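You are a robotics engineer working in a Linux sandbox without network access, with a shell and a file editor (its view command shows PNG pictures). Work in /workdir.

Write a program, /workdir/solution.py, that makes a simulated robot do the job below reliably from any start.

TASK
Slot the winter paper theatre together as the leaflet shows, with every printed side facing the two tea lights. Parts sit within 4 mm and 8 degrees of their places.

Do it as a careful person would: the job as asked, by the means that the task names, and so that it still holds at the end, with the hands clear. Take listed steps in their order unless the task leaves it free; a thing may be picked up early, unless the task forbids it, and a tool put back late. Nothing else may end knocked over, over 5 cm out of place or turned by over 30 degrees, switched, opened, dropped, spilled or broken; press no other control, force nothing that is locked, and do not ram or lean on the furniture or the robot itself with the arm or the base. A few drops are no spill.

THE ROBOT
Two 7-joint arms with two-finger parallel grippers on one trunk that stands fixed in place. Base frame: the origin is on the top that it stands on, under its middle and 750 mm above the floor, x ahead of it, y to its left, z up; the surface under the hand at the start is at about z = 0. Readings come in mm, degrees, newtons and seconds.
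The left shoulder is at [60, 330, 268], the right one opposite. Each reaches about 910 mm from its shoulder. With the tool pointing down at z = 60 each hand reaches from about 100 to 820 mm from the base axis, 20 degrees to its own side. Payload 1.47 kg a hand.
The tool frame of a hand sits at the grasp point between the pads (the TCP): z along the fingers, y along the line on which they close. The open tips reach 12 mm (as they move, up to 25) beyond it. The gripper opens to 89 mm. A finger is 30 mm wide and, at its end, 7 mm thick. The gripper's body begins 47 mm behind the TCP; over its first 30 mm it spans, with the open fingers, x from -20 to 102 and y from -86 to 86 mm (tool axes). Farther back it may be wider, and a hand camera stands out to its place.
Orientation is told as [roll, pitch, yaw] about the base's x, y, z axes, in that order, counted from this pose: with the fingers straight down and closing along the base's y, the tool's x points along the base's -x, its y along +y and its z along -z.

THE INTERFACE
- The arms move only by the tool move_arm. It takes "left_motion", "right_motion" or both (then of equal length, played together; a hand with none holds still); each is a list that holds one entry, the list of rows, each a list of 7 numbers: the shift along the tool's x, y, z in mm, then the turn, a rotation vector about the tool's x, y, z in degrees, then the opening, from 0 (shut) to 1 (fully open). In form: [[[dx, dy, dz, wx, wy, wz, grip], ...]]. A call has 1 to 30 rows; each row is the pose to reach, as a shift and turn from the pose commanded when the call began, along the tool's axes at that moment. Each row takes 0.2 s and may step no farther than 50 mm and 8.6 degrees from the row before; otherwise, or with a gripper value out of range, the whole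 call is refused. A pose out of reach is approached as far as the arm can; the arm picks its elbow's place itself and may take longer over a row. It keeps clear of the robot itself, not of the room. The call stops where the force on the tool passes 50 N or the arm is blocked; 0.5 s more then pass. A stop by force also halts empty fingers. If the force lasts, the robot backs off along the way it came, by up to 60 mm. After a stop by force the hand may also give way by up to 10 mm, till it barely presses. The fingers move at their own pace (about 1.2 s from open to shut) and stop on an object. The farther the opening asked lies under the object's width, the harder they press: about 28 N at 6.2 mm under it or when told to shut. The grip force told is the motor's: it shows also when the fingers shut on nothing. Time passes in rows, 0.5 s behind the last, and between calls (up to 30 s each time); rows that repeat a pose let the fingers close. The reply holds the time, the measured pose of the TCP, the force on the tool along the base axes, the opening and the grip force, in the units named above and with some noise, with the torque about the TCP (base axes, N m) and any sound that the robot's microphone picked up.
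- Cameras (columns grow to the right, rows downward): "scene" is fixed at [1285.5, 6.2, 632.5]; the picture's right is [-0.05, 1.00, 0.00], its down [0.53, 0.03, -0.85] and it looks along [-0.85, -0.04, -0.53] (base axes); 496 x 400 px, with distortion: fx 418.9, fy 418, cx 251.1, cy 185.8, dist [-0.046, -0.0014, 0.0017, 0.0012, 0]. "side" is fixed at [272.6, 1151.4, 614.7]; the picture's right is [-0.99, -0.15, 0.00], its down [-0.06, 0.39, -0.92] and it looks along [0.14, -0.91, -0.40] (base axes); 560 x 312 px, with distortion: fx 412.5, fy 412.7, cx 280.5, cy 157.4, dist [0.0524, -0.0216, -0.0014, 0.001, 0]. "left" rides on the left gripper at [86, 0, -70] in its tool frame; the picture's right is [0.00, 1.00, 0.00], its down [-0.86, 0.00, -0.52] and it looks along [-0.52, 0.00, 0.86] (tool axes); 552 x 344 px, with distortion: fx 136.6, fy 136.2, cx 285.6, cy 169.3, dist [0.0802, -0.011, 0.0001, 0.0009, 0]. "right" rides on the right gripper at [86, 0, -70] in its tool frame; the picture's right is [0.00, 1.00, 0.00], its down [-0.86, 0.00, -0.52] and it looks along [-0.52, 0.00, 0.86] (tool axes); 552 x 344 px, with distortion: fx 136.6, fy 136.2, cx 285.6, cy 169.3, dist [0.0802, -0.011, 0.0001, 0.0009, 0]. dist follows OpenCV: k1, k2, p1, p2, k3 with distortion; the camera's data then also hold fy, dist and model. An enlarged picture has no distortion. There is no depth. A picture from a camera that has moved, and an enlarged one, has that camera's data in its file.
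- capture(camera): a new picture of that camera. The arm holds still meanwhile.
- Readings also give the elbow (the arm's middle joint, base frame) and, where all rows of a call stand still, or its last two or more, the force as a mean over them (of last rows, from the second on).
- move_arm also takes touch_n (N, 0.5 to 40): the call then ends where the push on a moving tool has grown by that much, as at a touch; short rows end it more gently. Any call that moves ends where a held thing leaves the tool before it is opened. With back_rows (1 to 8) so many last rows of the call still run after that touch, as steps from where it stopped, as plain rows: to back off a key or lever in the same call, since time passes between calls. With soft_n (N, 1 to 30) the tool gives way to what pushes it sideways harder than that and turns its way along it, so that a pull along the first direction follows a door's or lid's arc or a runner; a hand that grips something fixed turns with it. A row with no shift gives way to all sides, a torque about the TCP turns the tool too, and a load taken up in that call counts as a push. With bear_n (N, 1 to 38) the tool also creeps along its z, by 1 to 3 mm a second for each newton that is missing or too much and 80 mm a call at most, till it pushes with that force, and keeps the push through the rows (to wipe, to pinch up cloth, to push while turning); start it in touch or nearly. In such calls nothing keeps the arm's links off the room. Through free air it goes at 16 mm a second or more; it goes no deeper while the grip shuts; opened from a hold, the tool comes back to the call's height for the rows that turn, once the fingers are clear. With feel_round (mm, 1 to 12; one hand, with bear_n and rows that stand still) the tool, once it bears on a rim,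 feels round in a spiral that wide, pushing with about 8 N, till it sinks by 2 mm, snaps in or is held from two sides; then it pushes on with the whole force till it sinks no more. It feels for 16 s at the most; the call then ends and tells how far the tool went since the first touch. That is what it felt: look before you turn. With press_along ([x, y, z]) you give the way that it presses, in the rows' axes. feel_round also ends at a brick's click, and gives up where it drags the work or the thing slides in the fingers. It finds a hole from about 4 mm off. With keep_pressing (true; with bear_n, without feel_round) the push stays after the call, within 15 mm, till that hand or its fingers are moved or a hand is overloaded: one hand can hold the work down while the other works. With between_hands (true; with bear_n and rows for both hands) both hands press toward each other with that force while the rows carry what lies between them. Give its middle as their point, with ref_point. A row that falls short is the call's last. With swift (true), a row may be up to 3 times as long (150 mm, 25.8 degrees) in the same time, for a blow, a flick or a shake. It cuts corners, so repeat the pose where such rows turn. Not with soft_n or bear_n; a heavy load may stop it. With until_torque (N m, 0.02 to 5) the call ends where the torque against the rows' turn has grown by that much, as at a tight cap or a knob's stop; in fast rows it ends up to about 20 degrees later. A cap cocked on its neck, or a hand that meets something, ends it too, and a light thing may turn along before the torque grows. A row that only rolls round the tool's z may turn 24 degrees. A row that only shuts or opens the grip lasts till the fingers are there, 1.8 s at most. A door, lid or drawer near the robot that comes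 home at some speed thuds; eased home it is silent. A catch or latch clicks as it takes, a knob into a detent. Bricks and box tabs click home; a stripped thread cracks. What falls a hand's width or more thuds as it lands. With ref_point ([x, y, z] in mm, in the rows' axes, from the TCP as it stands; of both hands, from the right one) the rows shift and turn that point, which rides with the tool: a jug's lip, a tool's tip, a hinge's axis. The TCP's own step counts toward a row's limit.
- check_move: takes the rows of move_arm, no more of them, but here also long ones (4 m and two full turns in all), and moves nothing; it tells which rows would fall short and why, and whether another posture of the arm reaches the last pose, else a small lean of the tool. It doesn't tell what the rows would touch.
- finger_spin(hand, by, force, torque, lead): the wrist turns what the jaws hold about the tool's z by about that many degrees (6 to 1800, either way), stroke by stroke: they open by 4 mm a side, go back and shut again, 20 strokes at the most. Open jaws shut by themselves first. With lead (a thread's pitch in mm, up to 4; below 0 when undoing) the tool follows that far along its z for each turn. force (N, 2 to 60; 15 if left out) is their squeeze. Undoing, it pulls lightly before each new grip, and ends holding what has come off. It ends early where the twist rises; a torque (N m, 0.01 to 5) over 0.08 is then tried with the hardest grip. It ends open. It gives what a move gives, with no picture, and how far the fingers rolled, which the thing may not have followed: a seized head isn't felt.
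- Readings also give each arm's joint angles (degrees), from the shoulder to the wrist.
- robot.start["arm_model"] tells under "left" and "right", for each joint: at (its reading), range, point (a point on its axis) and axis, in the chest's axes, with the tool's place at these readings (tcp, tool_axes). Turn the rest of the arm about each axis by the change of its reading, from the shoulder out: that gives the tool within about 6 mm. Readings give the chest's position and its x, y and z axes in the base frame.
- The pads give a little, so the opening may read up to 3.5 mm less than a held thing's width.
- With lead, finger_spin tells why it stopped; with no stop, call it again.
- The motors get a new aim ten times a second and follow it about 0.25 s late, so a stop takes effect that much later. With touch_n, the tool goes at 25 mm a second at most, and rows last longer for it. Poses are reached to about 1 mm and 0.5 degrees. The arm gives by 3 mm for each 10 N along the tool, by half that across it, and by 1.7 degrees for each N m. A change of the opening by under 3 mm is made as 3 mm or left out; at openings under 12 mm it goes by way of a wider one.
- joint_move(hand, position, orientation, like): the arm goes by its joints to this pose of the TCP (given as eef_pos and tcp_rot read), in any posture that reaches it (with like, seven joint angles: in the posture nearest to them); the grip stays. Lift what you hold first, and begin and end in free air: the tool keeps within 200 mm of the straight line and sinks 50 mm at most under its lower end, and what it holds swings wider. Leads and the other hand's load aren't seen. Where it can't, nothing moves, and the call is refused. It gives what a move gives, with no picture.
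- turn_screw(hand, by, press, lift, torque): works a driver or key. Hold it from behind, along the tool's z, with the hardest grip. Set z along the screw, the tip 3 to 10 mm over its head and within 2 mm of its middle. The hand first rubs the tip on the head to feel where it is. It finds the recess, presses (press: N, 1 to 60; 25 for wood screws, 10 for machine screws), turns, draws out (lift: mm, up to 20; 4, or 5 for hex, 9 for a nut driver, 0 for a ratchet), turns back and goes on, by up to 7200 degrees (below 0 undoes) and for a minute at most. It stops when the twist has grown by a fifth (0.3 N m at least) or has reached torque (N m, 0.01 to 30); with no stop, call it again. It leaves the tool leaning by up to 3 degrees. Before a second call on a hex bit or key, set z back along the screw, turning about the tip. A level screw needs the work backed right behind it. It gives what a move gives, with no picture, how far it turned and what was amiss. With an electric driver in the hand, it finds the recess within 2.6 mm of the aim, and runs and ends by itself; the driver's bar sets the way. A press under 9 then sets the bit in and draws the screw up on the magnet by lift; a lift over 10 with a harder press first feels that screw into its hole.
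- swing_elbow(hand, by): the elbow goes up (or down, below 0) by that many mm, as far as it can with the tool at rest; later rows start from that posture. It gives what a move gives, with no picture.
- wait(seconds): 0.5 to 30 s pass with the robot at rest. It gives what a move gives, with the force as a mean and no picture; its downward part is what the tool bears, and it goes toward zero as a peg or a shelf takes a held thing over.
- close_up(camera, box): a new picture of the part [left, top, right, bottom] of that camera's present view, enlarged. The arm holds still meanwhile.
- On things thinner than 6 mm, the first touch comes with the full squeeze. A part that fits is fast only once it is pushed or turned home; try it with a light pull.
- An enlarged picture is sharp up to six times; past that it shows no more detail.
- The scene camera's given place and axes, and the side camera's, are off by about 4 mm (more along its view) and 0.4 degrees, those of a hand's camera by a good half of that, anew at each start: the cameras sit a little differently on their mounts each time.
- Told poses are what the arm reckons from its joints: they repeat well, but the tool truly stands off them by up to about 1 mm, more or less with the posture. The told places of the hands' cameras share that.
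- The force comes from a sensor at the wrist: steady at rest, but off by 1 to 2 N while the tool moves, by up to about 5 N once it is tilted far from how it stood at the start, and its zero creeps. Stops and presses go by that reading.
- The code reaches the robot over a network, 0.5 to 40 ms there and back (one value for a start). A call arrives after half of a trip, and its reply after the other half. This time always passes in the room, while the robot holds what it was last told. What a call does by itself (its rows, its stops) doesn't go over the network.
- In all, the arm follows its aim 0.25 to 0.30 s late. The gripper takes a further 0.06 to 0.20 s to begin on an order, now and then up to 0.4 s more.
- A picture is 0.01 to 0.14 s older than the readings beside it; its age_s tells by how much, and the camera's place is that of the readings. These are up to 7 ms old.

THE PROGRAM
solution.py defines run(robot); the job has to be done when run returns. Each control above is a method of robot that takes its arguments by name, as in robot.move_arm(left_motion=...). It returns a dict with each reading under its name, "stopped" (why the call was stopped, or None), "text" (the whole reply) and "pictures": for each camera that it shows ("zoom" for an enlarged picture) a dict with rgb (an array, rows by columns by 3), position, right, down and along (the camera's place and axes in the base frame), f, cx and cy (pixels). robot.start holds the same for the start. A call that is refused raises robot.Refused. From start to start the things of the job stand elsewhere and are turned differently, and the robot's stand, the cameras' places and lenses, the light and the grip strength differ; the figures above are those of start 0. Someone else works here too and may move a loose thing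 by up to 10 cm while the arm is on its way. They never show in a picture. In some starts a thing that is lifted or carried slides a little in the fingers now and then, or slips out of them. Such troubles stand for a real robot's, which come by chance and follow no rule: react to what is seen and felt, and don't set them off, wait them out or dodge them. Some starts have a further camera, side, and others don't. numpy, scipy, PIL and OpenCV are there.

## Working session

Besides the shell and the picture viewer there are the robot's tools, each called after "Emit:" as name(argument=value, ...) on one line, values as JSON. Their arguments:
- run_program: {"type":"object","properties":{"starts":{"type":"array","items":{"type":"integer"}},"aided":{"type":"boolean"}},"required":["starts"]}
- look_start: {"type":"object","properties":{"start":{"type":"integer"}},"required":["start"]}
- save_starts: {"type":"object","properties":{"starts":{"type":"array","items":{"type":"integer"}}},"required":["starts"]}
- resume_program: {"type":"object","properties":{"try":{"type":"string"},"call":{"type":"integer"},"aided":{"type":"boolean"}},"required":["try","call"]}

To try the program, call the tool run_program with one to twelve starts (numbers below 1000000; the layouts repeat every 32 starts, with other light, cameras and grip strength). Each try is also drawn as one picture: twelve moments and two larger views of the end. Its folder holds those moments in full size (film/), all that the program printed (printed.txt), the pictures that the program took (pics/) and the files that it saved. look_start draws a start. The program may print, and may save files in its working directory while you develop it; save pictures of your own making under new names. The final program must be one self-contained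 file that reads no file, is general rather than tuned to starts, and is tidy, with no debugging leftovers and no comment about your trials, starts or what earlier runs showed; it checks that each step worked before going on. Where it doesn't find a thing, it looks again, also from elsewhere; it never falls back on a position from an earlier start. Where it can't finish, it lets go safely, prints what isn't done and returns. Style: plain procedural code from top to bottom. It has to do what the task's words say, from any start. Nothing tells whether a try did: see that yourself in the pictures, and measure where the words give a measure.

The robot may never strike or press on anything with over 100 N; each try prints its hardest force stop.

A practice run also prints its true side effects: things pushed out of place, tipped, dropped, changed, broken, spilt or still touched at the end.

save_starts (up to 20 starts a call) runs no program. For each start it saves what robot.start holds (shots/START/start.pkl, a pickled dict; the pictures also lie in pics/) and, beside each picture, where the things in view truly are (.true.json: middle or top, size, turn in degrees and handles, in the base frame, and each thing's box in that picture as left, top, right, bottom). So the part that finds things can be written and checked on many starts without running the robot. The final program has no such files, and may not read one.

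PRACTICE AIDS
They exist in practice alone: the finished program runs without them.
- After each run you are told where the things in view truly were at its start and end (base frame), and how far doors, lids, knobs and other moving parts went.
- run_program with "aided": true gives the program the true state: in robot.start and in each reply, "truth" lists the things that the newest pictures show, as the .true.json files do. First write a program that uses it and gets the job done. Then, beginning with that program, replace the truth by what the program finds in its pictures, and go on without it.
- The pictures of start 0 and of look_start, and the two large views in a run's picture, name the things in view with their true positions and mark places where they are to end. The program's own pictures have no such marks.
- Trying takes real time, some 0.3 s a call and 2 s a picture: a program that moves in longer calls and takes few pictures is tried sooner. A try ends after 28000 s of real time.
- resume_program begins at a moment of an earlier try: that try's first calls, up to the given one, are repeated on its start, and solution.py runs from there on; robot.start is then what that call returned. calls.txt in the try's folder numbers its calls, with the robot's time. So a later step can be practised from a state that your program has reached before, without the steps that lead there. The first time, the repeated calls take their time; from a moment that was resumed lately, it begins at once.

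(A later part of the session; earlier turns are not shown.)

```bash
cd /workdir && cat src/62_handle.py src/65_stage.py src/66_job.py
```

```text
# ---------------------------------------------------------------- taking a part and setting it down

def still_there(hand, thing, reach):
    """Measures the thing afresh from where the hand is; tells if it is within `reach` of where it was."""
    if thing in LIGHTS:
        return measure_light(look(hand, around(state["poses"][thing], 36)), thing)
    middle = state["poses"][thing] @ pose(40 * (thing == "panel rack"))
    return measure(look(hand, around(middle, 150)), thing, reach)


def approach(hand, support, local, rise, near):
    """Brings the tool to `near` above its pose `local` on the support, by way of `rise` above it. Where the support
    does not show as it was, the hand goes up again and looks for it. Tells if the tool is there."""
    def target(height):
        return raised(state["poses"][support] @ local, height)

    for found_again in (False, True):
        before = state["poses"][support]
        if not bring(hand, target(rise)):
            raise Unfinished(f"the way to the {support} is not clear")
        if still_there(hand, support, 8) or found_again:
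            stopped = glide(hand, target(near + 10), 5, touch_n=6)
            if not stopped and (still_there(hand, support, 6) or found_again):
                glide(hand, target(near), 2.5, touch_n=4)
                return True
            lift(hand, (target(rise) - tool_pose(hand))[2, 3])
            if stopped:
                return False
        if support in LIGHTS:
            return False
        if not search(support, 120):
            raise Unfinished(f"the {support} cannot be found")
        if norm((state["poses"][support] - before)[:2, 3]) > 5:
            return False
    return False


def note_held(name, hand, grasp):
    """Notes the part as held in that grasp, but for how far the tool stands off it along the pads."""
    miss = untwist(inv(tool_pose(hand)) @ part_pose(name) @ grasp)
    state["parts"][name] = (hand, twist(miss @ ALONG_PADS) @ inv(grasp))


def take(name):
    """Takes the part up from where it stands. One that is not there has to be looked for."""
    merit, hand, grasp, turn = plan(name)
    print(name, hand, "merit", round(merit), "grasp", untwist(grasp @ DOWN).round())  # debug
    if merit <= -3:
        raise Unfinished(f"no hand reaches both the {name} and its place")
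    part, (support, local) = PARTS[name], state["parts"][name]
    state["parts"][name] = support, local @ turn
    rise = rise_over(support, part_pose(name))
    set_grip(hand, part["jaws"][0])
    if approach(hand, support, local @ turn @ grasp, rise, part["height"] - part["grip"] + 4):
        if not glide(hand, part_pose(name) @ grasp, 4, touch_n=6):
            set_grip(hand, part["jaws"][1])
            print("   gripped", untwist(inv(part_pose(name) @ grasp) @ tool_pose(hand)).round(1), grip_width(hand), state["reading"][hand + "_finger_force"])  # debug
            if holds(hand):
                note_held(name, hand, grasp)
            else:
                set_grip(hand, part["jaws"][0])
        if state["parts"][name][0] != hand:
            note_lost(name)
        lift(hand, rise)
        tell(hand, name, "lifted")  # debug
    else:
        note_lost(name)


def rub(hand, seat, support, shifts):
    """Bears lightly on the held part while it passes level through these shifts (x, y) from its seat."""
    tool = tool_pose(hand)
    corners = np.r_[[tool[:2, 3]], seat[:2, 3] + shifts @ state["poses"][support][:2, :2].T]
    steps = np.linspace(0, 4 / 3, 25)[1:] * len(shifts)
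    path = [np.interp(steps, range(len(corners)), each) for each in corners.T]
    rows = [[*spot, 0, 0, 0, grip_of(hand)] for spot in at(inv(tool), np.c_[(*path, 0 * steps + tool[2, 3])]).tolist()]
    call("move_arm", **{hand + "_motion": [rows]}, bear_n=4, press_along=(-tool[2, :3]).tolist())


def lower(hand, support, local, back, on_top):
    """Lowers the held part, `back` mm behind where the tool's pose `local` would seat it; how far short of its seat it
    stays. Where it catches, the hand rubs it round in small loops. A part that goes on top is swayed first, which tips
    the panels in the play of their slots till the notches meet, and ends in the middle."""
    def short():
        return (tool_pose(hand) - seat)[2, 3]

    seat, centre, sways = state["poses"][support] @ local, [(0, 0)], [[(0, -PLAY - 0.5)], [(0, PLAY + 0.5)]] * 2
    loops = [np.r_[ring(radius, 0, 8)[[*range(8), 0], :2], centre] for radius in (1.5, 3)]
    if glide(hand, state["poses"][support] @ pose(0, back, -5) @ local, 1, touch_n=3.5) and short() > 1.5:
        rub(hand, seat, support, [(0, back)])
        print("   bore", round(short(), 1))  # debug
    for shifts in sways + loops + sways if on_top else loops:
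        if short() > 3:
            rub(hand, seat, support, shifts)
            print("   swayed", round(short(), 1))  # debug
    if on_top and norm((tool_pose(hand) - seat)[:2, 3]) > 2.5:
        rub(hand, seat, support, centre)
    print("   lowered", untwist(inv(seat) @ tool_pose(hand)).round(1), "short", round(short(), 1), state["reading"][hand + "_wrist_force"])  # debug
    return short()


def put(name, support, local, allowed):
    """Sets the held part into that place, and lets go if it comes to rest within `allowed` of its seat; tells if so.
    A finger tips each panel to the back of its slot's play, so that the first comb meets them all alike."""
    hand, held = state["parts"][name]
    rise = rise_over(support, state["poses"][support] @ local)
    local = local @ turns_of(name)[rooms_at(name, (support, local), [hand], [inv(held)]).argmax()]
    back = PLAY if support == "stage" and name == COMBS[0] else 0
    if not approach(hand, support, pose(0, back) @ local @ inv(held), rise, PARTS[name]["sink"] + 5):
        return False
    tell(hand, name, "near")  # debug
    seated = -4 < lower(hand, support, local @ inv(held), back, local[2, 3] > 100) < allowed
    if seated:
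        state["parts"][name] = (support, local)
        set_grip(hand, grip_width(hand) + 11)
        if support == "stage" and name in PANELS:
            glide(hand, pose(*state["poses"]["stage"][:3, 1] * (PLAY + 4.5)) @ tool_pose(hand), 1)
    tell(hand, name, "placed" if seated else "stuck")  # debug
    lift(hand, rise)
    leans()  # debug
    if seated and not in_place(hand, name):
        print("   NOT IN PLACE", name)  # debug
        note_lost(name)
    return seated


def in_place(hand, name):
    """Whether the part shows where it has been put, leaning as it may, to the hand's camera or the scene's."""
    still_there(hand, state["parts"][name][0], 6)
    if name in LIGHTS:
        state["poses"][name] = part_pose(name)
        return still_there(hand, name, 0) and norm((state["poses"][name] - part_pose(name))[:2, 3]) < 3
    frames = np.array([part_pose(name) @ pose(0, y, roll=roll) for y, roll in grid(span(4, 2), span(3, 1.5))])
    return any(match([sighting(look(camera, surroundings(name)), name)], frames, card_edges(name, 2.5, 150), 2.5).max() > 0.1
               for camera in (hand, "scene"))


# ---------------------------------------------------------------- making room round the stage

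def ease_of(names, stage):
    """How well a hand could set each of these parts on a stage at that pose, once the earlier parts stand on it."""
    known, eases = (state["poses"]["stage"], dict(state["parts"])), []
    state["poses"]["stage"] = stage
    for name, part in PARTS.items():
        if name in names:
            grasps, costs = usual_grasps(name)
            placing = rooms_at(name, ("stage", part["on_stage"]), HANDS, grasps)
            eases.append(merits(placing, placing, costs).max())
        state["parts"][name] = ("stage", part["on_stage"])
    state["poses"]["stage"], state["parts"] = known
    return np.array(eases)


def better_places():
    """Places close by for the stage, the best first, if some part is hard to set on it where it stands."""
    stage, waiting = state["poses"]["stage"], [name for name in PARTS if state["parts"][name][0] != "stage"]
    eases = ease_of(waiting, stage)
    print("   ease", eases.round())  # debug
    if eases.min() > 12:
        return []
    tight = [name for name, ease in zip(waiting, eases) if ease < 25]
    walls = fixed_boxes() + low_boxes()[2:] + [each for name in waiting for each in part_boxes(name, part_pose(name))]
    options = []
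    for way in np.r_[ring(36, 0, 8), [[0, 0, 0]]]:
        for turn in span(22, 11):
            gaps = [box_gap([box(stage @ pose(*way * share, turn * share), (-95, 95), (-100, 100), (0, 18))], walls)
                    for share in (0, 0.5, 1)]
            if min(gaps[1:]) >= min(gaps[0], 8):
                place = stage @ pose(*way, turn)
                options.append((min(ease_of(tight, place).min(), 20) - norm(way) / 20 - abs(turn) / 10, place))
    print("   places", [(round(e), *untwist(inv(stage) @ p)[[0, 1, 5]].round()) for e, p in sorted(options, key=lambda option: -option[0])[:4]], len(options))  # debug
    return [place for ease, place in sorted(options, key=lambda option: -option[0]) if ease > eases.min() + 2]


def shift_stage():
    """Slides the stage to a better place, if it needs one, by the wall between a well and its edge."""
    grasps = np.array([pose(x, y, 0, yaw + flip) @ finger_pose(0, 13.5, 0, 0, 26) for flip in (0, 180)
                       for x, y, yaw in ((-81, -70, 90), (81, -70, 90), (-62, -87.5, 0), (62, -87.5, 0))])
    for place in better_places():
        rooms = np.array([np.minimum(*(comfort(hand, raised(frame @ grasps, 6), 33, 80)
                                       for frame in (state["poses"]["stage"], place))) for hand in HANDS])
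        if rooms.max() > 5:
            break
    else:
        return
    hand, grasp = HANDS[rooms.max(1).argmax()], grasps[rooms.max(0).argmax()]
    print("   shift stage", hand, untwist(grasp @ DOWN).round(), rooms.max().round(), untwist(inv(state["poses"]["stage"]) @ place).round())  # debug
    set_grip(hand, 33)
    if approach(hand, "stage", grasp, 90, 14):
        if not glide(hand, state["poses"]["stage"] @ grasp, 1, touch_n=3):
            set_grip(hand, 0)
            print("   gripped", grip_width(hand))  # debug
            if holds(hand):
                glide(hand, place @ grasp, 1.5, touch_n=12)
                slid = tool_pose(hand) @ inv(grasp)
                state["poses"]["stage"] = state["judged"] = pose(*slid[:2, 3], 0, yaw_of(slid))
            set_grip(hand, 30)
        lift(hand, 90)
        if not search("stage", 48):
            raise Unfinished("the stage cannot be found")


def make_room():
    """Judges the stage's place at first, and again whenever it has been found somewhere else."""
    for _ in range(3):
        if norm((state["poses"]["stage"] - state["judged"])[:2, 3]) > 20:
            state["judged"] = state["poses"]["stage"]
            shift_stage()


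# ---------------------------------------------------------------- the job

def deliver(name, tried):
    """Puts the held part in its place, or else where it can be taken up anew, or else into the other hand. After
    each miss it looks how the card lies in the fingers."""
    for to_stage, allowed in ((True, 3), (True, 4.5), (True, 4.5), (False, 4.5), (False, 4.5)):
        hand, held = state["parts"][name]
        place, merit = best_carry(name, [hand], [inv(held)], np.array([lean_of(inv(held)) / 3]),
                                  np.full((1, 1, 1), 99), to_stage)
        print("   deliver", name, hand, place[0], place[1][:2, 3], merit.round())  # debug
        if merit.max() <= -3:
            break
        if put(name, *place, allowed if name in CARDS else 3 if place[0] == "stage" else 12):
            return
        if name in CARDS:
            inspect(name)
    if name in LIGHTS:
        raise Unfinished(f"the {name} cannot be set down")
    hand_over(name, tried)


def draw_back():
    """Takes the hands out from between things, along their fingers."""
    for hand in sorted(HANDS, key=lambda each: -state["openings"][each]):
        if tool_pose(hand)[2, 3] < 340:
            glide(hand, tool_pose(hand) @ pose(z=-70), 8)


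def install(name):
    """Brings the part to its place on the stage, from wherever it is or gets to."""
    tried, sightings, light_searches = [], None, cycle((search_light, stand_up))
    for _ in range(30):
        support = state["parts"][name][0]
        try:
            if support == "stage":
                return
            if support in HANDS:
                deliver(name, tried)
            elif support != "nowhere":
                take(name)
                if sightings and state["parts"][name][0] in HANDS:
                    inspect(name)
            elif name in CARDS:
                sightings = search_card(name)
                if state["parts"][name][0] == name:
                    pick_up(name, sightings, tried)
            elif not any(next(light_searches)(name) for _ in range(2)):
                raise Unfinished(f"the {name} cannot be found")
        except Dropped:
            print(f"Slipped out of the fingers: the {name}.")
            note_lost(name)
            draw_back()
    raise Unfinished(f"the {name} does not go into its place")


def straighten(name):
    """Looks whether a crest leans, in its notches or with the whole theatre. If so, the jaws shut on it and centre it."""
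    leans, (grasps, costs) = grid(span(7, 0.5), span(18, 2)), usual_grasps(name)
    for _ in range(5):
        rooms = rooms_at(name, state["parts"][name], HANDS, grasps, True)
        table = merits(rooms, rooms, costs)
        hand, grasp = HANDS[table.max(1).argmax()], grasps[table.max(0).argmax()]
        set_grip(hand, 20)
        if approach(hand, "stage", state["parts"][name][1] @ grasp, 80, 70):
            frames = np.array([part_pose(name) @ pose(0, y, 20, roll=roll) @ pose(z=-20) for y, roll in leans])
            scores = match([sighting(look(hand, surroundings(name)), name)], frames, card_edges(name, 1.5, 150), 1.5)
            print("   lean", name, leans[scores.argmax()], scores.max().round(2)); globals()["leans"]()  # debug
            if scores.max() > SURE and (np.abs(leans[scores.argmax()]) < (2, 5)).all():
                return
            set_grip(hand, 40)
            if not glide(hand, part_pose(name) @ grasp, 3, touch_n=3):
                set_grip(hand, 0)
                set_grip(hand, 14)
            lift(hand, 80)
    raise Unfinished(f"the {name} does not stand upright")


def let_go():
    """Sets down what a hand still holds, on the bare end of the figures' tray if it can get there."""
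    for name, (hand, _) in list(state["parts"].items()):
        if hand in HANDS:
            try:
                spot = at(state["poses"]["figure rack"], [20, -150, tool_pose(hand)[2, 3]])
                target = pose(*(spot - tool_pose(hand)[:3, 3])) @ tool_pose(hand)
                if comfort(hand, [target], grip_width(hand))[0] > 10:
                    bring(hand, target)
                glide(hand, raised(tool_pose(hand), -tool_pose(hand)[2, 3]), 4, touch_n=3)
            except Dropped:
                pass
            note_lost(name)
            set_grip(hand, grip_width(hand) + 11)
            lift(hand, 150)


def begin(robot):
    start = robot.start
    state.update(robot=robot, reading=start, poses={"nowhere": pose(z=-999)}, corrections={},
                 judged=np.eye(4), openings=dict.fromkeys(HANDS, 89),
                 parts={**{name: (card["rack"], card["in_rack"]) for name, card in CARDS.items()},
                        **dict.fromkeys(LIGHTS, ("nowhere", np.eye(4)))},
                 cameras={name: as_view(picture) for name, picture in start["pictures"].items()},
                 arms={hand: {"chest": np.array(start["chest position"], float), "swivel": 0,
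                              **{key: np.array(value, float) for key, value in start["arm_model"][hand].items()}}
                       for hand in HANDS})
    for hand in HANDS:
        state["cameras"][hand]["pose"] = inv(tool_pose(hand)) @ state["cameras"][hand]["pose"]


def run(robot):
    begin(robot)
    try:
        survey()
        for name in PARTS:
            make_room()
            checkpoint(name)  # debug
            soft_install(name)  # debug
            continue  # debug
            install(name)
        for name in CRESTS:
            straighten(name)
        print("The theatre is put together.")
    except (Unfinished, robot.Refused) as reason:
        left = [name for name, (support, _) in state["parts"].items() if support != "stage"]
        print(f"Stopped: {reason}. Not yet in place: {', '.join(left) or 'none of the parts'}.")
        let_go()
    for hand in HANDS:
        park(hand)
    finale()  # debug
```

```bash
cd /workdir && cat src/64_recover.py; cat dev/x_light.py dev/mkres.py dev/debug.py
```

```text
# ---------------------------------------------------------------- a card that has slid in the fingers or fallen

def meet(name, poses):
    """Brings the held card and the other hand together in free air, that hand at one of these poses in the card's
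    frame, the tools leaning toward each other; tells which pose it is, or None."""
    hand, held = state["parts"][name]
    places = grid((320, 420, 520), span(250, 125), (200, 280), (-30, 0, 30), (0, -25), (-20, 0, 20))
    to_trays = [norm(places[:, :2] - at(state["poses"][rack], [*tray[:2], 0])[:2], axis=1) for rack, tray in TRAYS.items()]
    to_stage = norm(places[:, :2] - state["poses"]["stage"][:2, 3], axis=1)
    costs = (places[:, 2] + norm(places[:, 3:], axis=1) + np.maximum(np.min(to_trays, 0), 70) - np.minimum(to_stage, 200)) / 10
    for number, far in enumerate(poses):
        ways = {hand: held[2, :3], other(hand): far[:3, 2]}
        half = np.arccos(np.clip(ways[hand] @ far[:3, 2], -1, 1)) / 2
        turn, _ = Rotation.align_vectors([[0, side * np.sin(half), -np.cos(half)] for side in (-1, 1)],
                                         [ways[each] for each in HANDS])
        centred = twist([0, 0, 0, *turn.as_rotvec(degrees=True)]) @ pose(z=-CARDS[name]["height"] / 2)
        frames = np.array([pose(*place) @ centred for place in places])
        rooms = np.minimum(comfort(hand, raised(frames @ inv(held), -25), grip_width(hand)),
                           comfort(other(hand), raised(frames @ far, -25), 20))
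        rooms = np.minimum(rooms, [box_gap(part_boxes(name, frame), standing_boxes() + fixed_boxes()) for frame in frames])
        for best in np.argsort(costs - np.minimum(rooms, 45))[:3]:
            print("   meet", number, places[best], round(rooms[best]))  # debug
            if rooms[best] > 20 and bring(hand, frames[best] @ inv(held)) and travel(other(hand), frames[best] @ far):
                return number
    return None


def slanted(pads, frame, slant):
    """The pose of a card that is pinched edge to edge, turned so that its normal has that share along the line on
    which the pads close."""
    normal = pads[:3, :3].T @ frame[:3, 1]
    wanted = normal * [1, 0, 1] / norm(normal[::2]) * np.sqrt(1 - slant ** 2) + [0, slant, 0]
    return pads @ twist([0, 0, 0, *np.degrees(np.cross(normal, wanted))]) @ inv(pads) @ frame


def measure_held(name):
    """Corrects how the card lies in the fingers. The other hand's camera shows that, with the hand's own where the
    card is pinched by its edges. The jaws leave it free to swing round the pads, and to have been mistaken for its
    other side."""
    hand, before = state["parts"][name][0], state["parts"][name]
    pinched, pads = grip_width(hand) > 6, tool_pose(hand) @ pose(z=15)
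    views = [look(each, surroundings(name)) for each in (HANDS if pinched else [other(hand)])]
    frames = [pads @ pose(pitch=swing) @ inv(pads) @ part_pose(name) for swing in span(36, 4)]
    squared = np.r_[0, 0, 0, np.cross([0, 1, 0], before[1][1, :3])]
    free = np.eye(6) - np.outer(squared, squared) if pinched else ALONG_PADS
    for margin, size in ((14, 9), (4, 2.5)):
        sightings = [held_sighting(view, name, margin) for view in views]
        frame = refit(sightings, name, frames, size, free)
        frames = [slanted(pads, frame, before[1][1, 1]) if pinched else frame] * 6
        state["parts"][name] = (hand, inv(tool_pose(hand)) @ frames[0])
    turned = refit(sightings, name, flipped(name, np.array(frames[:1]))[1:].repeat(2, 0), 2.5, ALONG_PADS)
    supports = [support_for(sightings, name, frame) + 0.3 * max(print_match(sightings, name, frame[None])[0], 0)
                for frame in (frames[0], turned)]
    print("   held", untwist(inv(tool_pose(hand) @ before[1]) @ frames[0]).round(1), np.round(supports, 2)); show(sightings, name, frames[0], "held", before=before)  # debug
    if supports[1] > supports[0] + 0.025:
        state["parts"][name] = (hand, inv(tool_pose(hand)) @ turned)
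    if max(supports) < SURE:
        state["parts"][name] = before


def inspect(name):
    """Has the other hand's camera look at the held card along the line on which the fingers close, from behind."""
    hand, held = state["parts"][name]
    turn = inv(held)
    turn[:3, 3] = 0, 0, CARDS[name]["height"] / 2
    poses = [turn @ pose(roll=side) @ pose(yaw=roll) @ pose(-60, 0, -110) for side in (-90, 90) for roll in (0, 180, 90, -90)]
    set_grip(other(hand), 20)
    if meet(name, [each for each in poses if each[1, 2] < 0.7]) is not None:
        measure_held(name)


def room_beside(grasps, holding, width):
    """The room that a hand has to take a card in each of these grasps, beside the one that holds it."""
    boxes = hand_boxes(holding, width + 6)
    return np.array([3 * min(box_gap(hand_boxes(grasp @ pose(z=-back), 18), boxes) for back in (0, 40)) - 8
                     for grasp in grasps])


def room_above(name, holding, width):
    """The room that a grasp leaves for the other hand to take the card from above."""
    ways = grid((CARDS[name]["grip"], CARDS[name]["height"] - 10), (0, 180), (-30, 0, 30))
    rooms = room_beside([finger_pose(0, *way, 3) for way in ways], holding, width)
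    return (np.minimum(rooms, 24) - 8 * (ways[:, 0] != ways[0, 0]) - np.abs(ways[:, 2]) / 6).max()


def times_tried(grasp, tried):
    return sum(norm((grasp - each)[:3, 3]) < 12 for each in tried)


def hand_over(name, tried):
    """Passes the card to the other hand: so that it can set it down, or else so that it can pass it back."""
    giver, held = state["parts"][name]
    taker, (grasps, costs), pinched = other(giver), face_grasps(name), grip_width(giver) > 6
    rooms, leans = room_beside(grasps, inv(held), grip_width(giver)), np.array([lean_of(grasp) for grasp in grasps])
    costs = costs + [4 * times_tried(grasp, tried) for grasp in grasps]
    usable = np.flatnonzero((rooms > 0) & (leans < 35))
    scores = best_carry(name, [taker], grasps[usable], (costs + leans / 3)[usable], rooms[None, usable, None])[1][0] if len(usable) else [0]
    if max(scores) <= 0:
        usable = np.flatnonzero((rooms > 0) & (leans < 125))
        usable = np.union1d(usable[np.argsort(costs[usable])[:60]], np.flatnonzero((rooms > 0) & (costs < 5) & (CARDS[name]["width"] < 60))).astype(int)
        scores = np.array([min(rooms[i], room_above(name, grasps[i], 3)) - 2 * costs[i] for i in usable])
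    grasps = grasps[usable[np.argsort(-np.array(scores))[:6]]]
    set_grip(taker, 18)
    number = meet(name, grasps @ pose(z=-55))
    if number is None:
        raise Unfinished(f"the {name} cannot be passed to the other hand")
    grasp = grasps[number]
    print("   hand over", giver, "to", taker, untwist(grasp @ DOWN).round(), -np.sort(-np.array(scores))[:6].round())  # debug
    if pinched:
        measure_held(name)
    target = pose(*-tool_pose(giver)[:3, 2] * pinched) @ part_pose(name) @ grasp
    if norm(untwist(inv(tool_pose(taker)) @ target)[3:]) > 30:
        return
    glide(taker, target @ pose(z=-55), 5)
    if not glide(taker, target, 3, touch_n=3):
        with suppress(Dropped):
            set_grip(taker, 0)
    print("   taken", grip_width(taker), state["reading"][taker + "_wrist_force"])  # debug
    if holds(taker) and grip_width(taker) < 5:
        note_held(name, taker, grasp)
    else:
        tried.append(grasp)
    leaving = other(state["parts"][name][0])
    set_grip(leaving, grip_width(leaving) + 11)
    glide(leaving, tool_pose(leaving) @ pose(z=-60), 8)
    inspect(name)


def settled(name, frame):
    """The card's pose, laid flat on the ground if it is nearly so."""
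    middle, up = at(frame, [0, 0, CARDS[name]["height"] / 2]), frame[:3, 1] * np.sign(frame[2, 1])
    if up[2] < np.cos(np.radians(3)) or abs(middle[2] - 1.5 - ground_under(middle)) > 2:
        return frame
    level = twist([*middle[:2], ground_under(middle) + 1.5, *np.degrees(np.cross(up, [0, 0, 1]))])
    return level @ pose(*-middle) @ frame


def search_card(name):
    """Looks for a card round where it was last, wider and wider, and notes where it is; the sightings that show it."""
    spot = middle_of(name)
    places = resting_places(name) + [("stage", CARDS[name]["on_stage"] @ turn) for turn in turns_of(name)]
    seats = np.array([state["poses"][support] @ local for support, local in places])
    for turn, reach in SEARCHES:
        sightings = [sighting(view, name) for view in views_from_all_sides(spot, reach, turn)]
        frame = find_card(sightings, name, spot, reach, seats)
        print("   found", name, untwist(frame).round(), round(support_for(sightings, name, frame), 2), len(sightings)); show(sightings, name, frame, "found")  # debug
        if support_for(sightings, name, frame) > SURE:
            misses = np.array([untwist(inv(seat) @ frame) for seat in seats])
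            seated = (norm(misses[:, :3], axis=1) < 2.5) & (norm(misses[:, 3:], axis=1) < 7)
            set_loose(name, settled(name, frame))
            if seated.any():
                state["parts"][name] = places[seated.argmax()]
            return sightings
    raise Unfinished(f"the {name} cannot be found")


def levelled(name, grasp, width):
    """A pinch as it is and, where the card lies askew, with the jaws level and as deep as its lower edge."""
    slope = np.arcsin((part_pose(name) @ grasp)[2, 1])
    if not 7 < np.degrees(abs(slope)) < 35:
        return [(grasp, width)]
    across = width * np.cos(slope) + 3 * abs(np.sin(slope))
    middle = grasp @ pose(z=tip_reach(width), roll=np.degrees(slope))
    return [(grasp, width), (middle @ pose(z=width / 2 * abs(np.sin(slope)) - tip_reach(across)), across)]


def loose_grasps(name):
    """The ways to pick up a loose card: each as the grasp, the width held, the opening to come with, and a cost."""
    ways = [(grasp, 3, opening, cost + min(lean_of(grasp), 45) / 8 + (opening < 16) * 3)
            for grasp, cost in zip(*face_grasps(name)) for opening in (16, 10)]
    spares = (24, 18) if name == "night sky" else (10, 6)
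    for rank, (x, z, angle, width) in enumerate(PINCHES[name]):
        for roll, yaw, tilt in grid((-90, 90), (-90, 90), (0, -15, 15)):
            square = pose(x, 0, z, pitch=-angle) @ pose(roll=roll) @ finger_pose(0, -1.5, yaw, tilt, width)
            lowest = at(square, grid([10 * np.sign(square[1, 0] * square[1, 2])], [1.5 - width / 2, width / 2 - 1.5], [24]))
            if not tilt or depth_inside(name, lowest).min() > 0:
                ways += [(grasp, across, across + spare, 8 + rank / 2 + abs(tilt) / 4 + 3 * narrow + 4 * askew)
                         for askew, (grasp, across) in enumerate(levelled(name, square, width))
                         for narrow, spare in enumerate(spares)]
    return ways


def ways_out(name, rim, floor):
    """The shifts over the floor that give a card with that rim the most room."""
    middle = middle_of(name)
    walls = np.array([each for each in standing_boxes(name) + low_boxes() + fixed_boxes() if top_of(each) > floor + 1])
    nearest = min((state["poses"][thing] for thing in ("stage", *PLATES)), key=lambda each: norm(each[:3, 3] - middle))
    ways = at(pose(yaw=yaw_of(nearest)), np.concatenate([ring(length, 0, 24) for length in (20, 35, 50, 70, 95)]))
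    gaps = distances_to(walls, rim * [1, 1, 0] + [0, 0, floor + 1.5] + ways[:, None])
    rooms = np.minimum((gaps - [40 * (top_of(each) > floor + 55) for each in walls]).min(2), 24)
    scores = rooms.min(1) + rooms.mean(1) - norm(ways, axis=1) / 10 - (norm(middle + ways, axis=1) - norm(middle)) / 12
    walls[:, 3, :3] = np.maximum(walls[:, 3, :3] - 1, 1.5)
    paths = ways[:, None, None] * np.linspace(0, 1, 25)[:, None, None]
    touching = np.array([(distances_to(walls, rim + path).min(2) == 0).sum(1) for path in paths])
    free = (touching.max(1) <= touching[:, 0]) & [ground_under(middle + way) == floor for way in ways]
    return ways[free][np.argsort(-scores[free])[:8]]


def shoving_poses(name, way, floor):
    """Where the shut finger tips can start to slide a card that way: behind its edge, or on its face. Each as the
    tool's pose, whether it pushes the edge, and a cost."""
    inner = card_edges(name, 8, 80)[2]
    spot = inner[(np.minimum(depth_inside(name, inner), 8) - norm(inner - inner.mean(0), axis=1) / 20).argmax()]
    options = [(pose(*at(part_pose(name), spot), yaw) @ finger_pose(0, 1.5, 0, tilt, 0), False, 20 + abs(tilt) / 3)
               for yaw in range(0, 360, 30) for tilt in (0, -15, 15)]
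    track = pose(*at(part_pose(name), inner.mean(0))[:2], floor, np.degrees(np.arctan2(way[1], way[0])))
    rim = at(inv(track) @ part_pose(name), card_edges(name, 1, 300)[0])
    for yaw, length, width in ((90, 11, 19), (270, 11, 19), (0, 19, 11), (180, 19, 11)):
        for aside in (0, -3, 3):
            start = track @ pose(rim[np.abs(rim[:, 1] - aside) < width, 0].min(initial=0) - length, aside)
            if ground_under(start[:3, 3]) == floor:
                options.append((start @ finger_pose(0, 1.5, yaw, 0, 0), True, length / 2 + abs(aside) - 5))
    return options


def shove(name):
    """Slides a card that lies hemmed in to where there is more room; tells if there is such a place."""
    rim = at(part_pose(name), card_edges(name, 1, 80)[0])
    floor, options = ground_under(rim[rim[:, 2].argmin()]), []
    for rank, way in enumerate(ways_out(name, rim, floor)):
        starts = shoving_poses(name, way, floor)
        tools = np.array([tool for tool, _, _ in starts])
        for hand in HANDS:
            rooms = np.min([comfort(hand, pose(*way * share) @ tools, 0, rise, name=name)
                            for share, rise in ((0, 80), (0.5, 0), (1, 80))], 0)
            options += [(min(room, 20) - cost - 2 * rank, hand, way, tool, pushes)
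                        for room, (tool, pushes, cost) in zip(rooms, starts) if room > 0]
    if not options:
        return False
    merit, hand, way, tool, pushes = max(options, key=lambda option: option[0])
    print("   shove", name, way.round(), hand, pushes, round(merit), len(options))  # debug
    set_grip(hand, 0)
    if bring(hand, raised(tool, 90)):
        if not glide(hand, raised(tool, 7), 5, touch_n=4):
            glide(hand, raised(tool, -5), 0.8, touch_n=2)
            print("   touched", (tool_pose(hand) - tool)[2, 3].round(1))  # debug
            if pushes:
                glide(hand, raised(tool_pose(hand), 1.5))
                glide(hand, pose(*way * (1 + 4 / norm(way))) @ tool_pose(hand), 4, touch_n=4)
            else:
                glide(hand, pose(*way) @ tool_pose(hand), 4, bear_n=3, press_along=(-tool_pose(hand)[2, :3]).tolist())
            print("   shoved", (tool_pose(hand) - tool)[:3, 3].round(1))  # debug
        lift(hand, 90)
    note_lost(name)
    return True


def pick_up(name, sightings, tried):
    """Picks up a loose card by its faces or, where it lies flat, by its edges, and not where it has been tried."""
    frame, options = part_pose(name), []
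    ways = [way for way in loose_grasps(name) if (frame @ way[0])[2, 2] < -0.4]
    tools = np.array([frame @ grasp @ pose(z=-3 * (width > 3)) for grasp, width, _, _ in ways])
    held_widths, openings = np.array([way[1:3] for way in ways]).T
    for hand in HANDS:
        rooms = np.min([comfort(hand, tools @ pose(z=-back), widths, rise, part_boxes(name, frame), name)
                        for back, widths, rise in ((0, openings, 80), (45, openings, 80), (0, held_widths, 0))], 0)
        options += [(min(room, 16) + min(room, 90) / 100 - way[3] - 8 * times_tried(way[0], tried), hand, way)
                    for room, way in zip(rooms, ways) if room > 0]
    options = [(merit + (12 if lean_of(way[0]) < 35 else max(room_above(name, *way[:2]), -4) / 2), hand, way)
               for merit, hand, way in sorted(options, key=lambda option: -option[0])[:80]]
    merit, hand, way = max(options, key=lambda option: option[0], default=(-99, None, None))
    if merit < -6 and shove(name):
        return
    if not options:
        raise Unfinished(f"the {name} lies where no hand can take it")
    grasp, width, opening, _ = way
    print("   pick up", name, hand, round(merit), "of", len(options), untwist(grasp).round(), width, opening)  # debug
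    tried.append(grasp)
    set_grip(hand, opening)
    before = frame @ grasp @ pose(z=-45)
    if bring(hand, raised(before, 80)) and not glide(hand, before, 5, touch_n=4):
        sightings = sightings + [sighting(look(hand, surroundings(name)), name)]
        set_loose(name, settled(name, refit(sightings, name, [frame] * 10, 2)))
        print("   close", untwist(inv(frame) @ part_pose(name)).round(1), round(support_for(sightings[-1:], name, part_pose(name)), 2)); show(sightings[-1:], name, part_pose(name), "close")  # debug
        target = part_pose(name) @ grasp
        glide(hand, target @ pose(z=-45), 5)
        if not glide(hand, target @ pose(z=-7), 4, touch_n=3):
            glide(hand, target @ pose(z=5 * (width > 3)), 0.6, touch_n=2)
        print("   reached", untwist(inv(target) @ tool_pose(hand)).round(1))  # debug
        if (inv(target) @ tool_pose(hand))[2, 3] > -4:
            set_grip(hand, 0, max(tip_reach(width) - tip_reach(opening), 0))
            print("   shut", grip_width(hand))  # debug
            if holds(hand) and abs(grip_width(hand) - width) < 5:
                note_held(name, hand, grasp)
                lift(hand, 120)
                if width == 3:
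                    inspect(name)
                return
        set_grip(hand, opening)
        glide(hand, target @ pose(z=-45), 5)
    lift(hand, 80)
    note_lost(name)


def stand_up(name):
    """Finds a tea light that may have tumbled, takes it across its body and sets it on a rack's plate, so far upright
    that it tips onto its base; tells if it was found."""
    if not search_fallen_light(name):
        return False
    leans = span(105, 7.5)
    grasps, as_upright = (np.array([pose(z=height, pitch=lean) @ pose(z=tip_reach(37) - 4) @ DOWN
                                    for lean in np.clip(leans, -limit, limit)]) for height, limit in ((9, 105), (17, 55)))
    taking = rooms_at(name, state["parts"][name], HANDS, grasps, True)
    place, table = best_carry(name, HANDS, as_upright, np.abs(leans) / 8, taking, False)
    print("   stand up", name, table.max().round(), leans[table.max(0).argmax()], taking.max().round(), place[0])  # debug
    if table.max() <= 0:
        raise Unfinished(f"the {name} lies where no hand can take it")
    number, best = np.unravel_index(table.argmax(), table.shape)
    hand, target = HANDS[number], part_pose(name) @ turns_of(name)[taking[number, best].argmax()] @ grasps[best]
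    opening, holding, _ = LIGHTS[name]["jaws"]
    set_grip(hand, opening)
    arrived = bring(hand, raised(target, 70))
    note_lost(name)
    if arrived:
        if not glide(hand, target, 4, touch_n=4):
            set_grip(hand, holding)
        print("   gripped", grip_width(hand))  # debug
        if holds(hand):
            state["parts"][name] = (hand, inv(as_upright[best]))
        lift(hand, 70)
        if holds(hand):
            put(name, *place, 12)
    return True
_deliver = deliver; _LEFT = [0]; _RNG = np.random.default_rng(SEED)
def deliver(name, tried):
    if _LEFT[0] > 0:
        _LEFT[0] -= 1; hand, held = state["parts"][name]; rng = _RNG
        goal = state["poses"]["stage"] @ PARTS[name]["on_stage"]; t = rng.uniform(0, 0.5) * (rng.random() < 0.7); now = tool_pose(hand)
        bring(hand, pose(*((goal - part_pose(name))[:2, 3] * t + rng.normal(0, 12, 2)), rng.uniform(0, 90) * (t > 0)) @ now)
        print("INJECT", name, part_pose(name)[:3, 3].round()); w = state["openings"][hand]; c = middle_of(name)
        glide(hand, tool_pose(hand) @ pose(pitch=rng.normal(0, 8), roll=rng.normal(0, 4)))
        set_grip(hand, grip_width(hand) + 8)
        try: set_grip(hand, w); call("wait", seconds=0.5)
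        except Dropped:
            _call.__globals__["state"]["parts"][name] = ("nowhere", part_pose(name)); _pp = state["parts"][name]
            call("wait", seconds=1); look("scene", around(pose(*c[:2]), 200))
            print("   LANDED", [(t["centre"], t["tilt"]) for t in _TRUTH["last"] if "light" in t["name"]])
            raise
    _deliver(name, tried)
def run(robot):
    restore(robot)
    for name in LIGHTS:
        _LEFT[0] = 4
        soft_install(name)
    for hand in HANDS: park(hand)
    finale()
"""usage: mkres.py run_dir view_pkl_or_state extra.py -> solution.py resuming with that state"""
import sys,pickle,base64,glob,subprocess
run,src,extra=sys.argv[1:4]
S=pickle.load(open(sorted(glob.glob(f'runs/{run}/state_*.pkl'))[0],'rb'))
d=pickle.load(open(glob.glob(f'runs/{run}/{src}*')[0],'rb')); S.update(d.get('state',d) if 'view' in d else d)
pickle.dump(S,open('/workdir/dev/resume_state.pkl','wb'))
import zlib
b=base64.b64encode(zlib.compress(pickle.dumps(S))).decode()
t=''.join(open(f).read() for f in sorted(glob.glob('src/*.py')))+open('dev/debug.py').read()
t+=f'\nimport base64 as _b,zlib as _z\ndef restore(robot):\n    state.update(_pk.loads(_z.decompress(_b.b64decode("{b}"))),robot=robot); call("wait",seconds=0.5)\n'+open(extra).read()
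open('solution.py','w').write(t); print(len(t))


import pickle as _pk, time as _time
np.set_printoptions(precision=2, suppress=True, linewidth=200)
_OFF = {"deer": np.array([-2, 0, 0]), "fox": np.array([3.3, 0, 0]), "sleigh": np.array([1.3, 0, 0])}
_N = [0]; _call = call; _CALLS = [0]; _TRUTH = {}
_NAMES = {"cottage": "cottage", "deer": "deer", "fox": "fox", "snowman": "snowman", "sleigh": "sleigh", "night sky": "night sky", "hill": "hill", "forest": "forest", "icicles": "icicle", "curtain": "curtain", "first comb": "comb", "second comb": "comb", "moon crest": "moon", "star crest": "star", "first tea light": "light", "second tea light": "light"}
def call(control, **a):
    _CALLS[0] += 1
    r = _call(control, **a)
    if r.get("stopped") and "as much as was asked" not in str(r["stopped"]): print("   STOP", control, r["stopped"])
    if r.get("sound") or "sound" in r.get("text", ""): print("   SOUND", [l for l in r["text"].splitlines() if "sound" in l])
    if "truth" in r: _TRUTH["last"] = r["truth"]
    return r
def draw(view, frame, edges, tag=""):
    im = np.clip(view["rgb"], 0, 255).astype(np.uint8).copy()
    for u, v in zip(*project(view, at(frame, edges[:, 0]))):
        if abs(u) < 3000 and abs(v) < 3000: cv2.circle(im, (int(round(u * 8)), int(round(v * 8))), 5, (255, 0, 0), -1, cv2.LINE_AA, 3)
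    cv2.imwrite(f"fit{_CALLS[0]:04d}{tag}.jpg", im[..., ::-1])
def tell(hand, name, tag):
    if "truth" not in state["robot"].start and not _TRUTH: return
    F = part_pose(name); h = 35 if name in LIGHTS else CARDS[name]["height"]; c = at(F, [0, 0, h / 2])
    view = look("scene", at(F, grid([-90, 90], [-90, 90], [-20, h + 30])))
    if tag in ("near", "stuck", "lifted"): keep(f"{name}_scene_{tag}", view, hand=hand, name=name)
    L = [t for t in _TRUTH.get("last", []) if _NAMES[name] in t["name"]]
    if not L: print("   [", tag, "not in truth ] w", grip_width(hand), "call", _CALLS[0]); return
    t = min(L, key=lambda t: norm(t["centre"] - c))
    print("   [", tag, at(inv(F), t["centre"]).round(1) - [0, 0, h / 2] - _OFF.get(name, 0), "yaw", round((t["yaw"] - yaw_of(F) + 180) % 360 - 180), "tilt", t["tilt"], "] w", grip_width(hand), "call", _CALLS[0])
def checkpoint(name):
    print("==", name, "call", _CALLS[0], "t", state["reading"]["clock"])
    _pk.dump({k: v for k, v in state.items() if k not in ("robot", "reading")} | {"cameras": {k: {**v, "rgb": v["rgb"].astype(np.uint8)[..., :1] * 0} for k, v in state["cameras"].items()}}, open(f"state_{name.replace(' ', '_')}.pkl", "wb"))

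def _stage_truth():
    look("scene", at(state["poses"]["stage"], grid([-110, 110], [-110, 110], [0, 170])))
    T = _TRUTH.get("last", []); s = [t for t in T if "stage" in t["name"]]
    if not s: return {}
    F = pose(*s[0]["centre"][:2], 0, yaw_of(state["poses"]["stage"])); out = {}
    for n in PARTS:
        if state["parts"].get(n, ("",))[0] in ("stage",) + HANDS:
            c = at(PARTS[n]["on_stage"], [0, 0, (35 if n in LIGHTS else CARDS[n]["height"]) / 2]); L = [t for t in T if _NAMES[n] in t["name"]]
            if L:
                t = min(L, key=lambda t: norm(at(inv(F), t["centre"]) - c)); out[n] = (at(inv(F), t["centre"]) - c - _OFF.get(n, 0), t["tilt"], (t["yaw"] - s[0]["yaw"] + 180) % 360 - 180)
    return out
def leans():
    if not _TRUTH: return
    print("   leans", " ".join(f"{n.replace(' ', '')[:6]}:{d[1]:.1f}/{t}" for n, (d, t, _) in _stage_truth().items() if n in list(PARTS)[4:13]))
def finale():
    if not _TRUTH: return
    T = _stage_truth(); bad = {n: (d.round(1).tolist(), t, y) for n, (d, t, y) in T.items() if n != "moon crest" and (norm(d) > 2.5 or t > 3 or (n in CARDS and n not in COMBS and abs(y) > 3))}
    print("FINALE t", state["reading"]["clock"], "calls", _CALLS[0], "seen", len(T), "worst", round(max([norm(d) for d, _, _ in T.values()], default=0), 1), "odd", bad, _FAILS,)
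_PICS = []
def keep(tag, view, **more):
    _pk.dump(dict(tag=tag, view={**view, "rgb": cv2.imencode(".png", view["rgb"].astype(np.uint8))[1]}, state={k: state[k] for k in ("poses", "parts", "openings", "corrections")}, reading={k: v for k, v in state["reading"].items() if k not in ("pictures", "truth")}, truth=_TRUTH.get("last"), **more), open(f"v{_CALLS[0]:04d}_{tag.replace(' ', '_')}.pkl", "wb"))
def own(hand, name, tag):
    F = part_pose(name); w = 22 if name in LIGHTS else CARDS[name]["width"] / 2; h = 35 if name in LIGHTS else CARDS[name]["height"]
    keep(f"{name}_{tag}", look(hand, at(F, grid([-w - 8, w + 8], [-10, 10], [-10, h]))), hand=hand, name=name)
_measure = measure
def measure(view, thing, reach):
    keep("m_" + thing, view); return _measure(view, thing, reach)

_FAILS = []
def soft_install(name):
    try: install(name)
    except Unfinished as e:
        print("UNFINISHED", e); _FAILS.append(str(e)); let_go()
        if state["parts"][name][0] == name or "cannot be found" in str(e) and name in str(e): return
        if "no hand" not in str(e): raise
def overlay(v, name, F, im=None, size=330):
    im = (v["rgb"] if im is None else im); c = at(F, [0, 0, CARDS[name]["height"] / 2]); u, w = [float(a[0]) for a in project(v, c[None])]
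    r = (max(CARDS[name]["width"], CARDS[name]["height"]) * .62 + 15) * v["f"] / at(inv(v["pose"]), c)[2]; s = size / 2 / r
    M = np.array([[s, 0, size / 2 - u * s], [0, s, size / 2 - w * s]]); out = cv2.warpAffine(np.clip(im, 0, 255).astype(np.uint8), M, (size, size), flags=cv2.INTER_CUBIC)
    for C in SHAPES[name]:
        P = np.c_[project(v, at(F, np.insert(C, 1, 0, 1)))]; cv2.polylines(out, [np.int32((P @ M[:, :2].T + M[:, 2]) * 8)], True, (255, 0, 255) if facing(v, F[None])[0] > 0 else (0, 255, 0), 1, cv2.LINE_AA, 3)
    return out
def show(sightings, name, F, tag, **more):
    if name in CARDS: cv2.imwrite(f"s{_CALLS[0]:04d}_{tag}_{name.replace(' ', '_')}.jpg", np.vstack([np.hstack([overlay(v, name, F, im(v)) for v in sightings]) for im in (lambda v: None, lambda v: 255 * v["map"][..., [0, 0, 0]])])[..., ::-1])
    _pk.dump(dict(name=name, frame=F, **more, views=[{k: (cv2.imencode(".png", x.astype(np.uint8))[1] if k == "rgb" else x.astype(np.float16) if k in ("map", "green") else x) for k, x in v.items()} for v in sightings], state={k: state[k] for k in ("poses", "parts", "openings", "corrections")}, reading={k: v for k, v in state["reading"].items() if k not in ("pictures", "truth")}, truth=_TRUTH.get("last")), open(f"s{_CALLS[0]:04d}_{tag}_{name.replace(' ', '_')}.pkl", "wb"))
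_print = print; _LOG = open("log.txt", "w"); _T0 = _time.time()
def print(*a, **k):
    _print(f"{_CALLS[0]:4d}", *a, **k, file=_LOG, flush=True)
    if a and str(a[0]).startswith(("The ", "Slipped", "Stopped", "UNFIN", "FINALE")): _print(*a)
```

```bash
cd /workdir && sed -i 's/_LEFT\[0\] = 4/_LEFT[0] = 2/' dev/x_light.py && (echo SEED=1; cat dev/x_light.py) > /tmp/x.py; python dev/mkres.py 036_start3 state_first_tea_light /tmp/x.py; python -m py_compile solution.py
```

```text
127317
```

Emit:
resume_program(try="036_start3", call=546, aided=true)

```text
start 3: the program ran to its end; ended at 1563 s after 309 calls; force stops 0; side effects: none; picture: runs/040_start3/film.png
truly, at the start (base frame, mm): theatre stage middle [495.0, 4.0, 9.0], turned -96.0 degrees; curtain panel middle [540.0, -392.0, 61.0], turned 80.0 degrees; icicle panel middle [621.0, -406.0, 61.0], turned 80.0 degrees; forest panel middle [502.0, -385.0, 61.0], turned 80.0 degrees; hill panel middle [581.0, -399.0, 61.0], turned 80.0 degrees; night sky panel middle [463.0, -378.0, 61.0], turned 80.0 degrees; card cottage middle [515.0, 245.0, 37.0], turned 98.0 degrees; card deer middle [505.0, 313.0, 34.0], turned 98.0 degrees; card fox middle [563.0, 291.0, 29.0], turned 98.0 degrees; card snowman middle [554.0, 352.0, 34.0], turned 98.0 degrees; card sleigh middle [573.0, 225.0, 23.0], turned 98.0 degrees; notched comb middle [562.0, -277.0, 20.0], turned 170.0 degrees; battery tea light middle [475.0, 406.0, 23.0], turned -108.0 degrees; notched comb middle [568.0, -240.0, 20.0], turned 170.0 degrees; battery tea light middle [626.0, 269.0, 23.0], turned 155.0 degrees; star crest middle [455.0, 272.0, 28.0], turned 98.0 degrees
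truly, at the end (base frame, mm): theatre stage middle [524.0, -19.0, 9.0], turned -96.0 degrees; curtain panel middle [489.0, -15.0, 62.0], turned -96.0 degrees; icicle panel middle [519.0, -18.0, 62.0], turned -96.0 degrees; forest panel middle [548.0, -21.0, 62.0], turned -96.0 degrees; hill panel middle [578.0, -24.0, 62.0], turned -96.0 degrees; night sky panel middle [608.0, -27.0, 62.0], turned -96.0 degrees; card cottage middle [591.0, -47.0, 38.0], turned -96.0 degrees; card deer middle [565.0, -5.0, 35.0], turned -96.0 degrees; card fox middle [531.0, -49.0, 30.0], turned -96.0 degrees; card snowman middle [508.0, 23.0, 35.0], turned -96.0 degrees; card sleigh middle [454.0, -12.0, 24.0], turned -96.0 degrees; notched comb middle [542.0, -84.0, 117.0], turned 174.0 degrees; battery tea light middle [460.0, 50.0, 30.0], turned -27.0 degrees; notched comb middle [555.0, 43.0, 117.0], turned 174.0 degrees; battery tea light middle [644.0, 153.0, 18.0], turned 112.0 degrees; star crest middle [489.0, -15.0, 143.0], turned -96.0 degrees
Slipped out of the fingers: the first tea light.
Slipped out of the fingers: the first tea light.
Slipped out of the fingers: the second tea light.
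Slipped out of the fingers: the second tea light.
UNFINISHED the second tea light lies where no hand can take it
FINALE t 1556.7 calls 309 seen 14 worst 1.4 odd {} ['the second tea light lies where no hand can take it']
```

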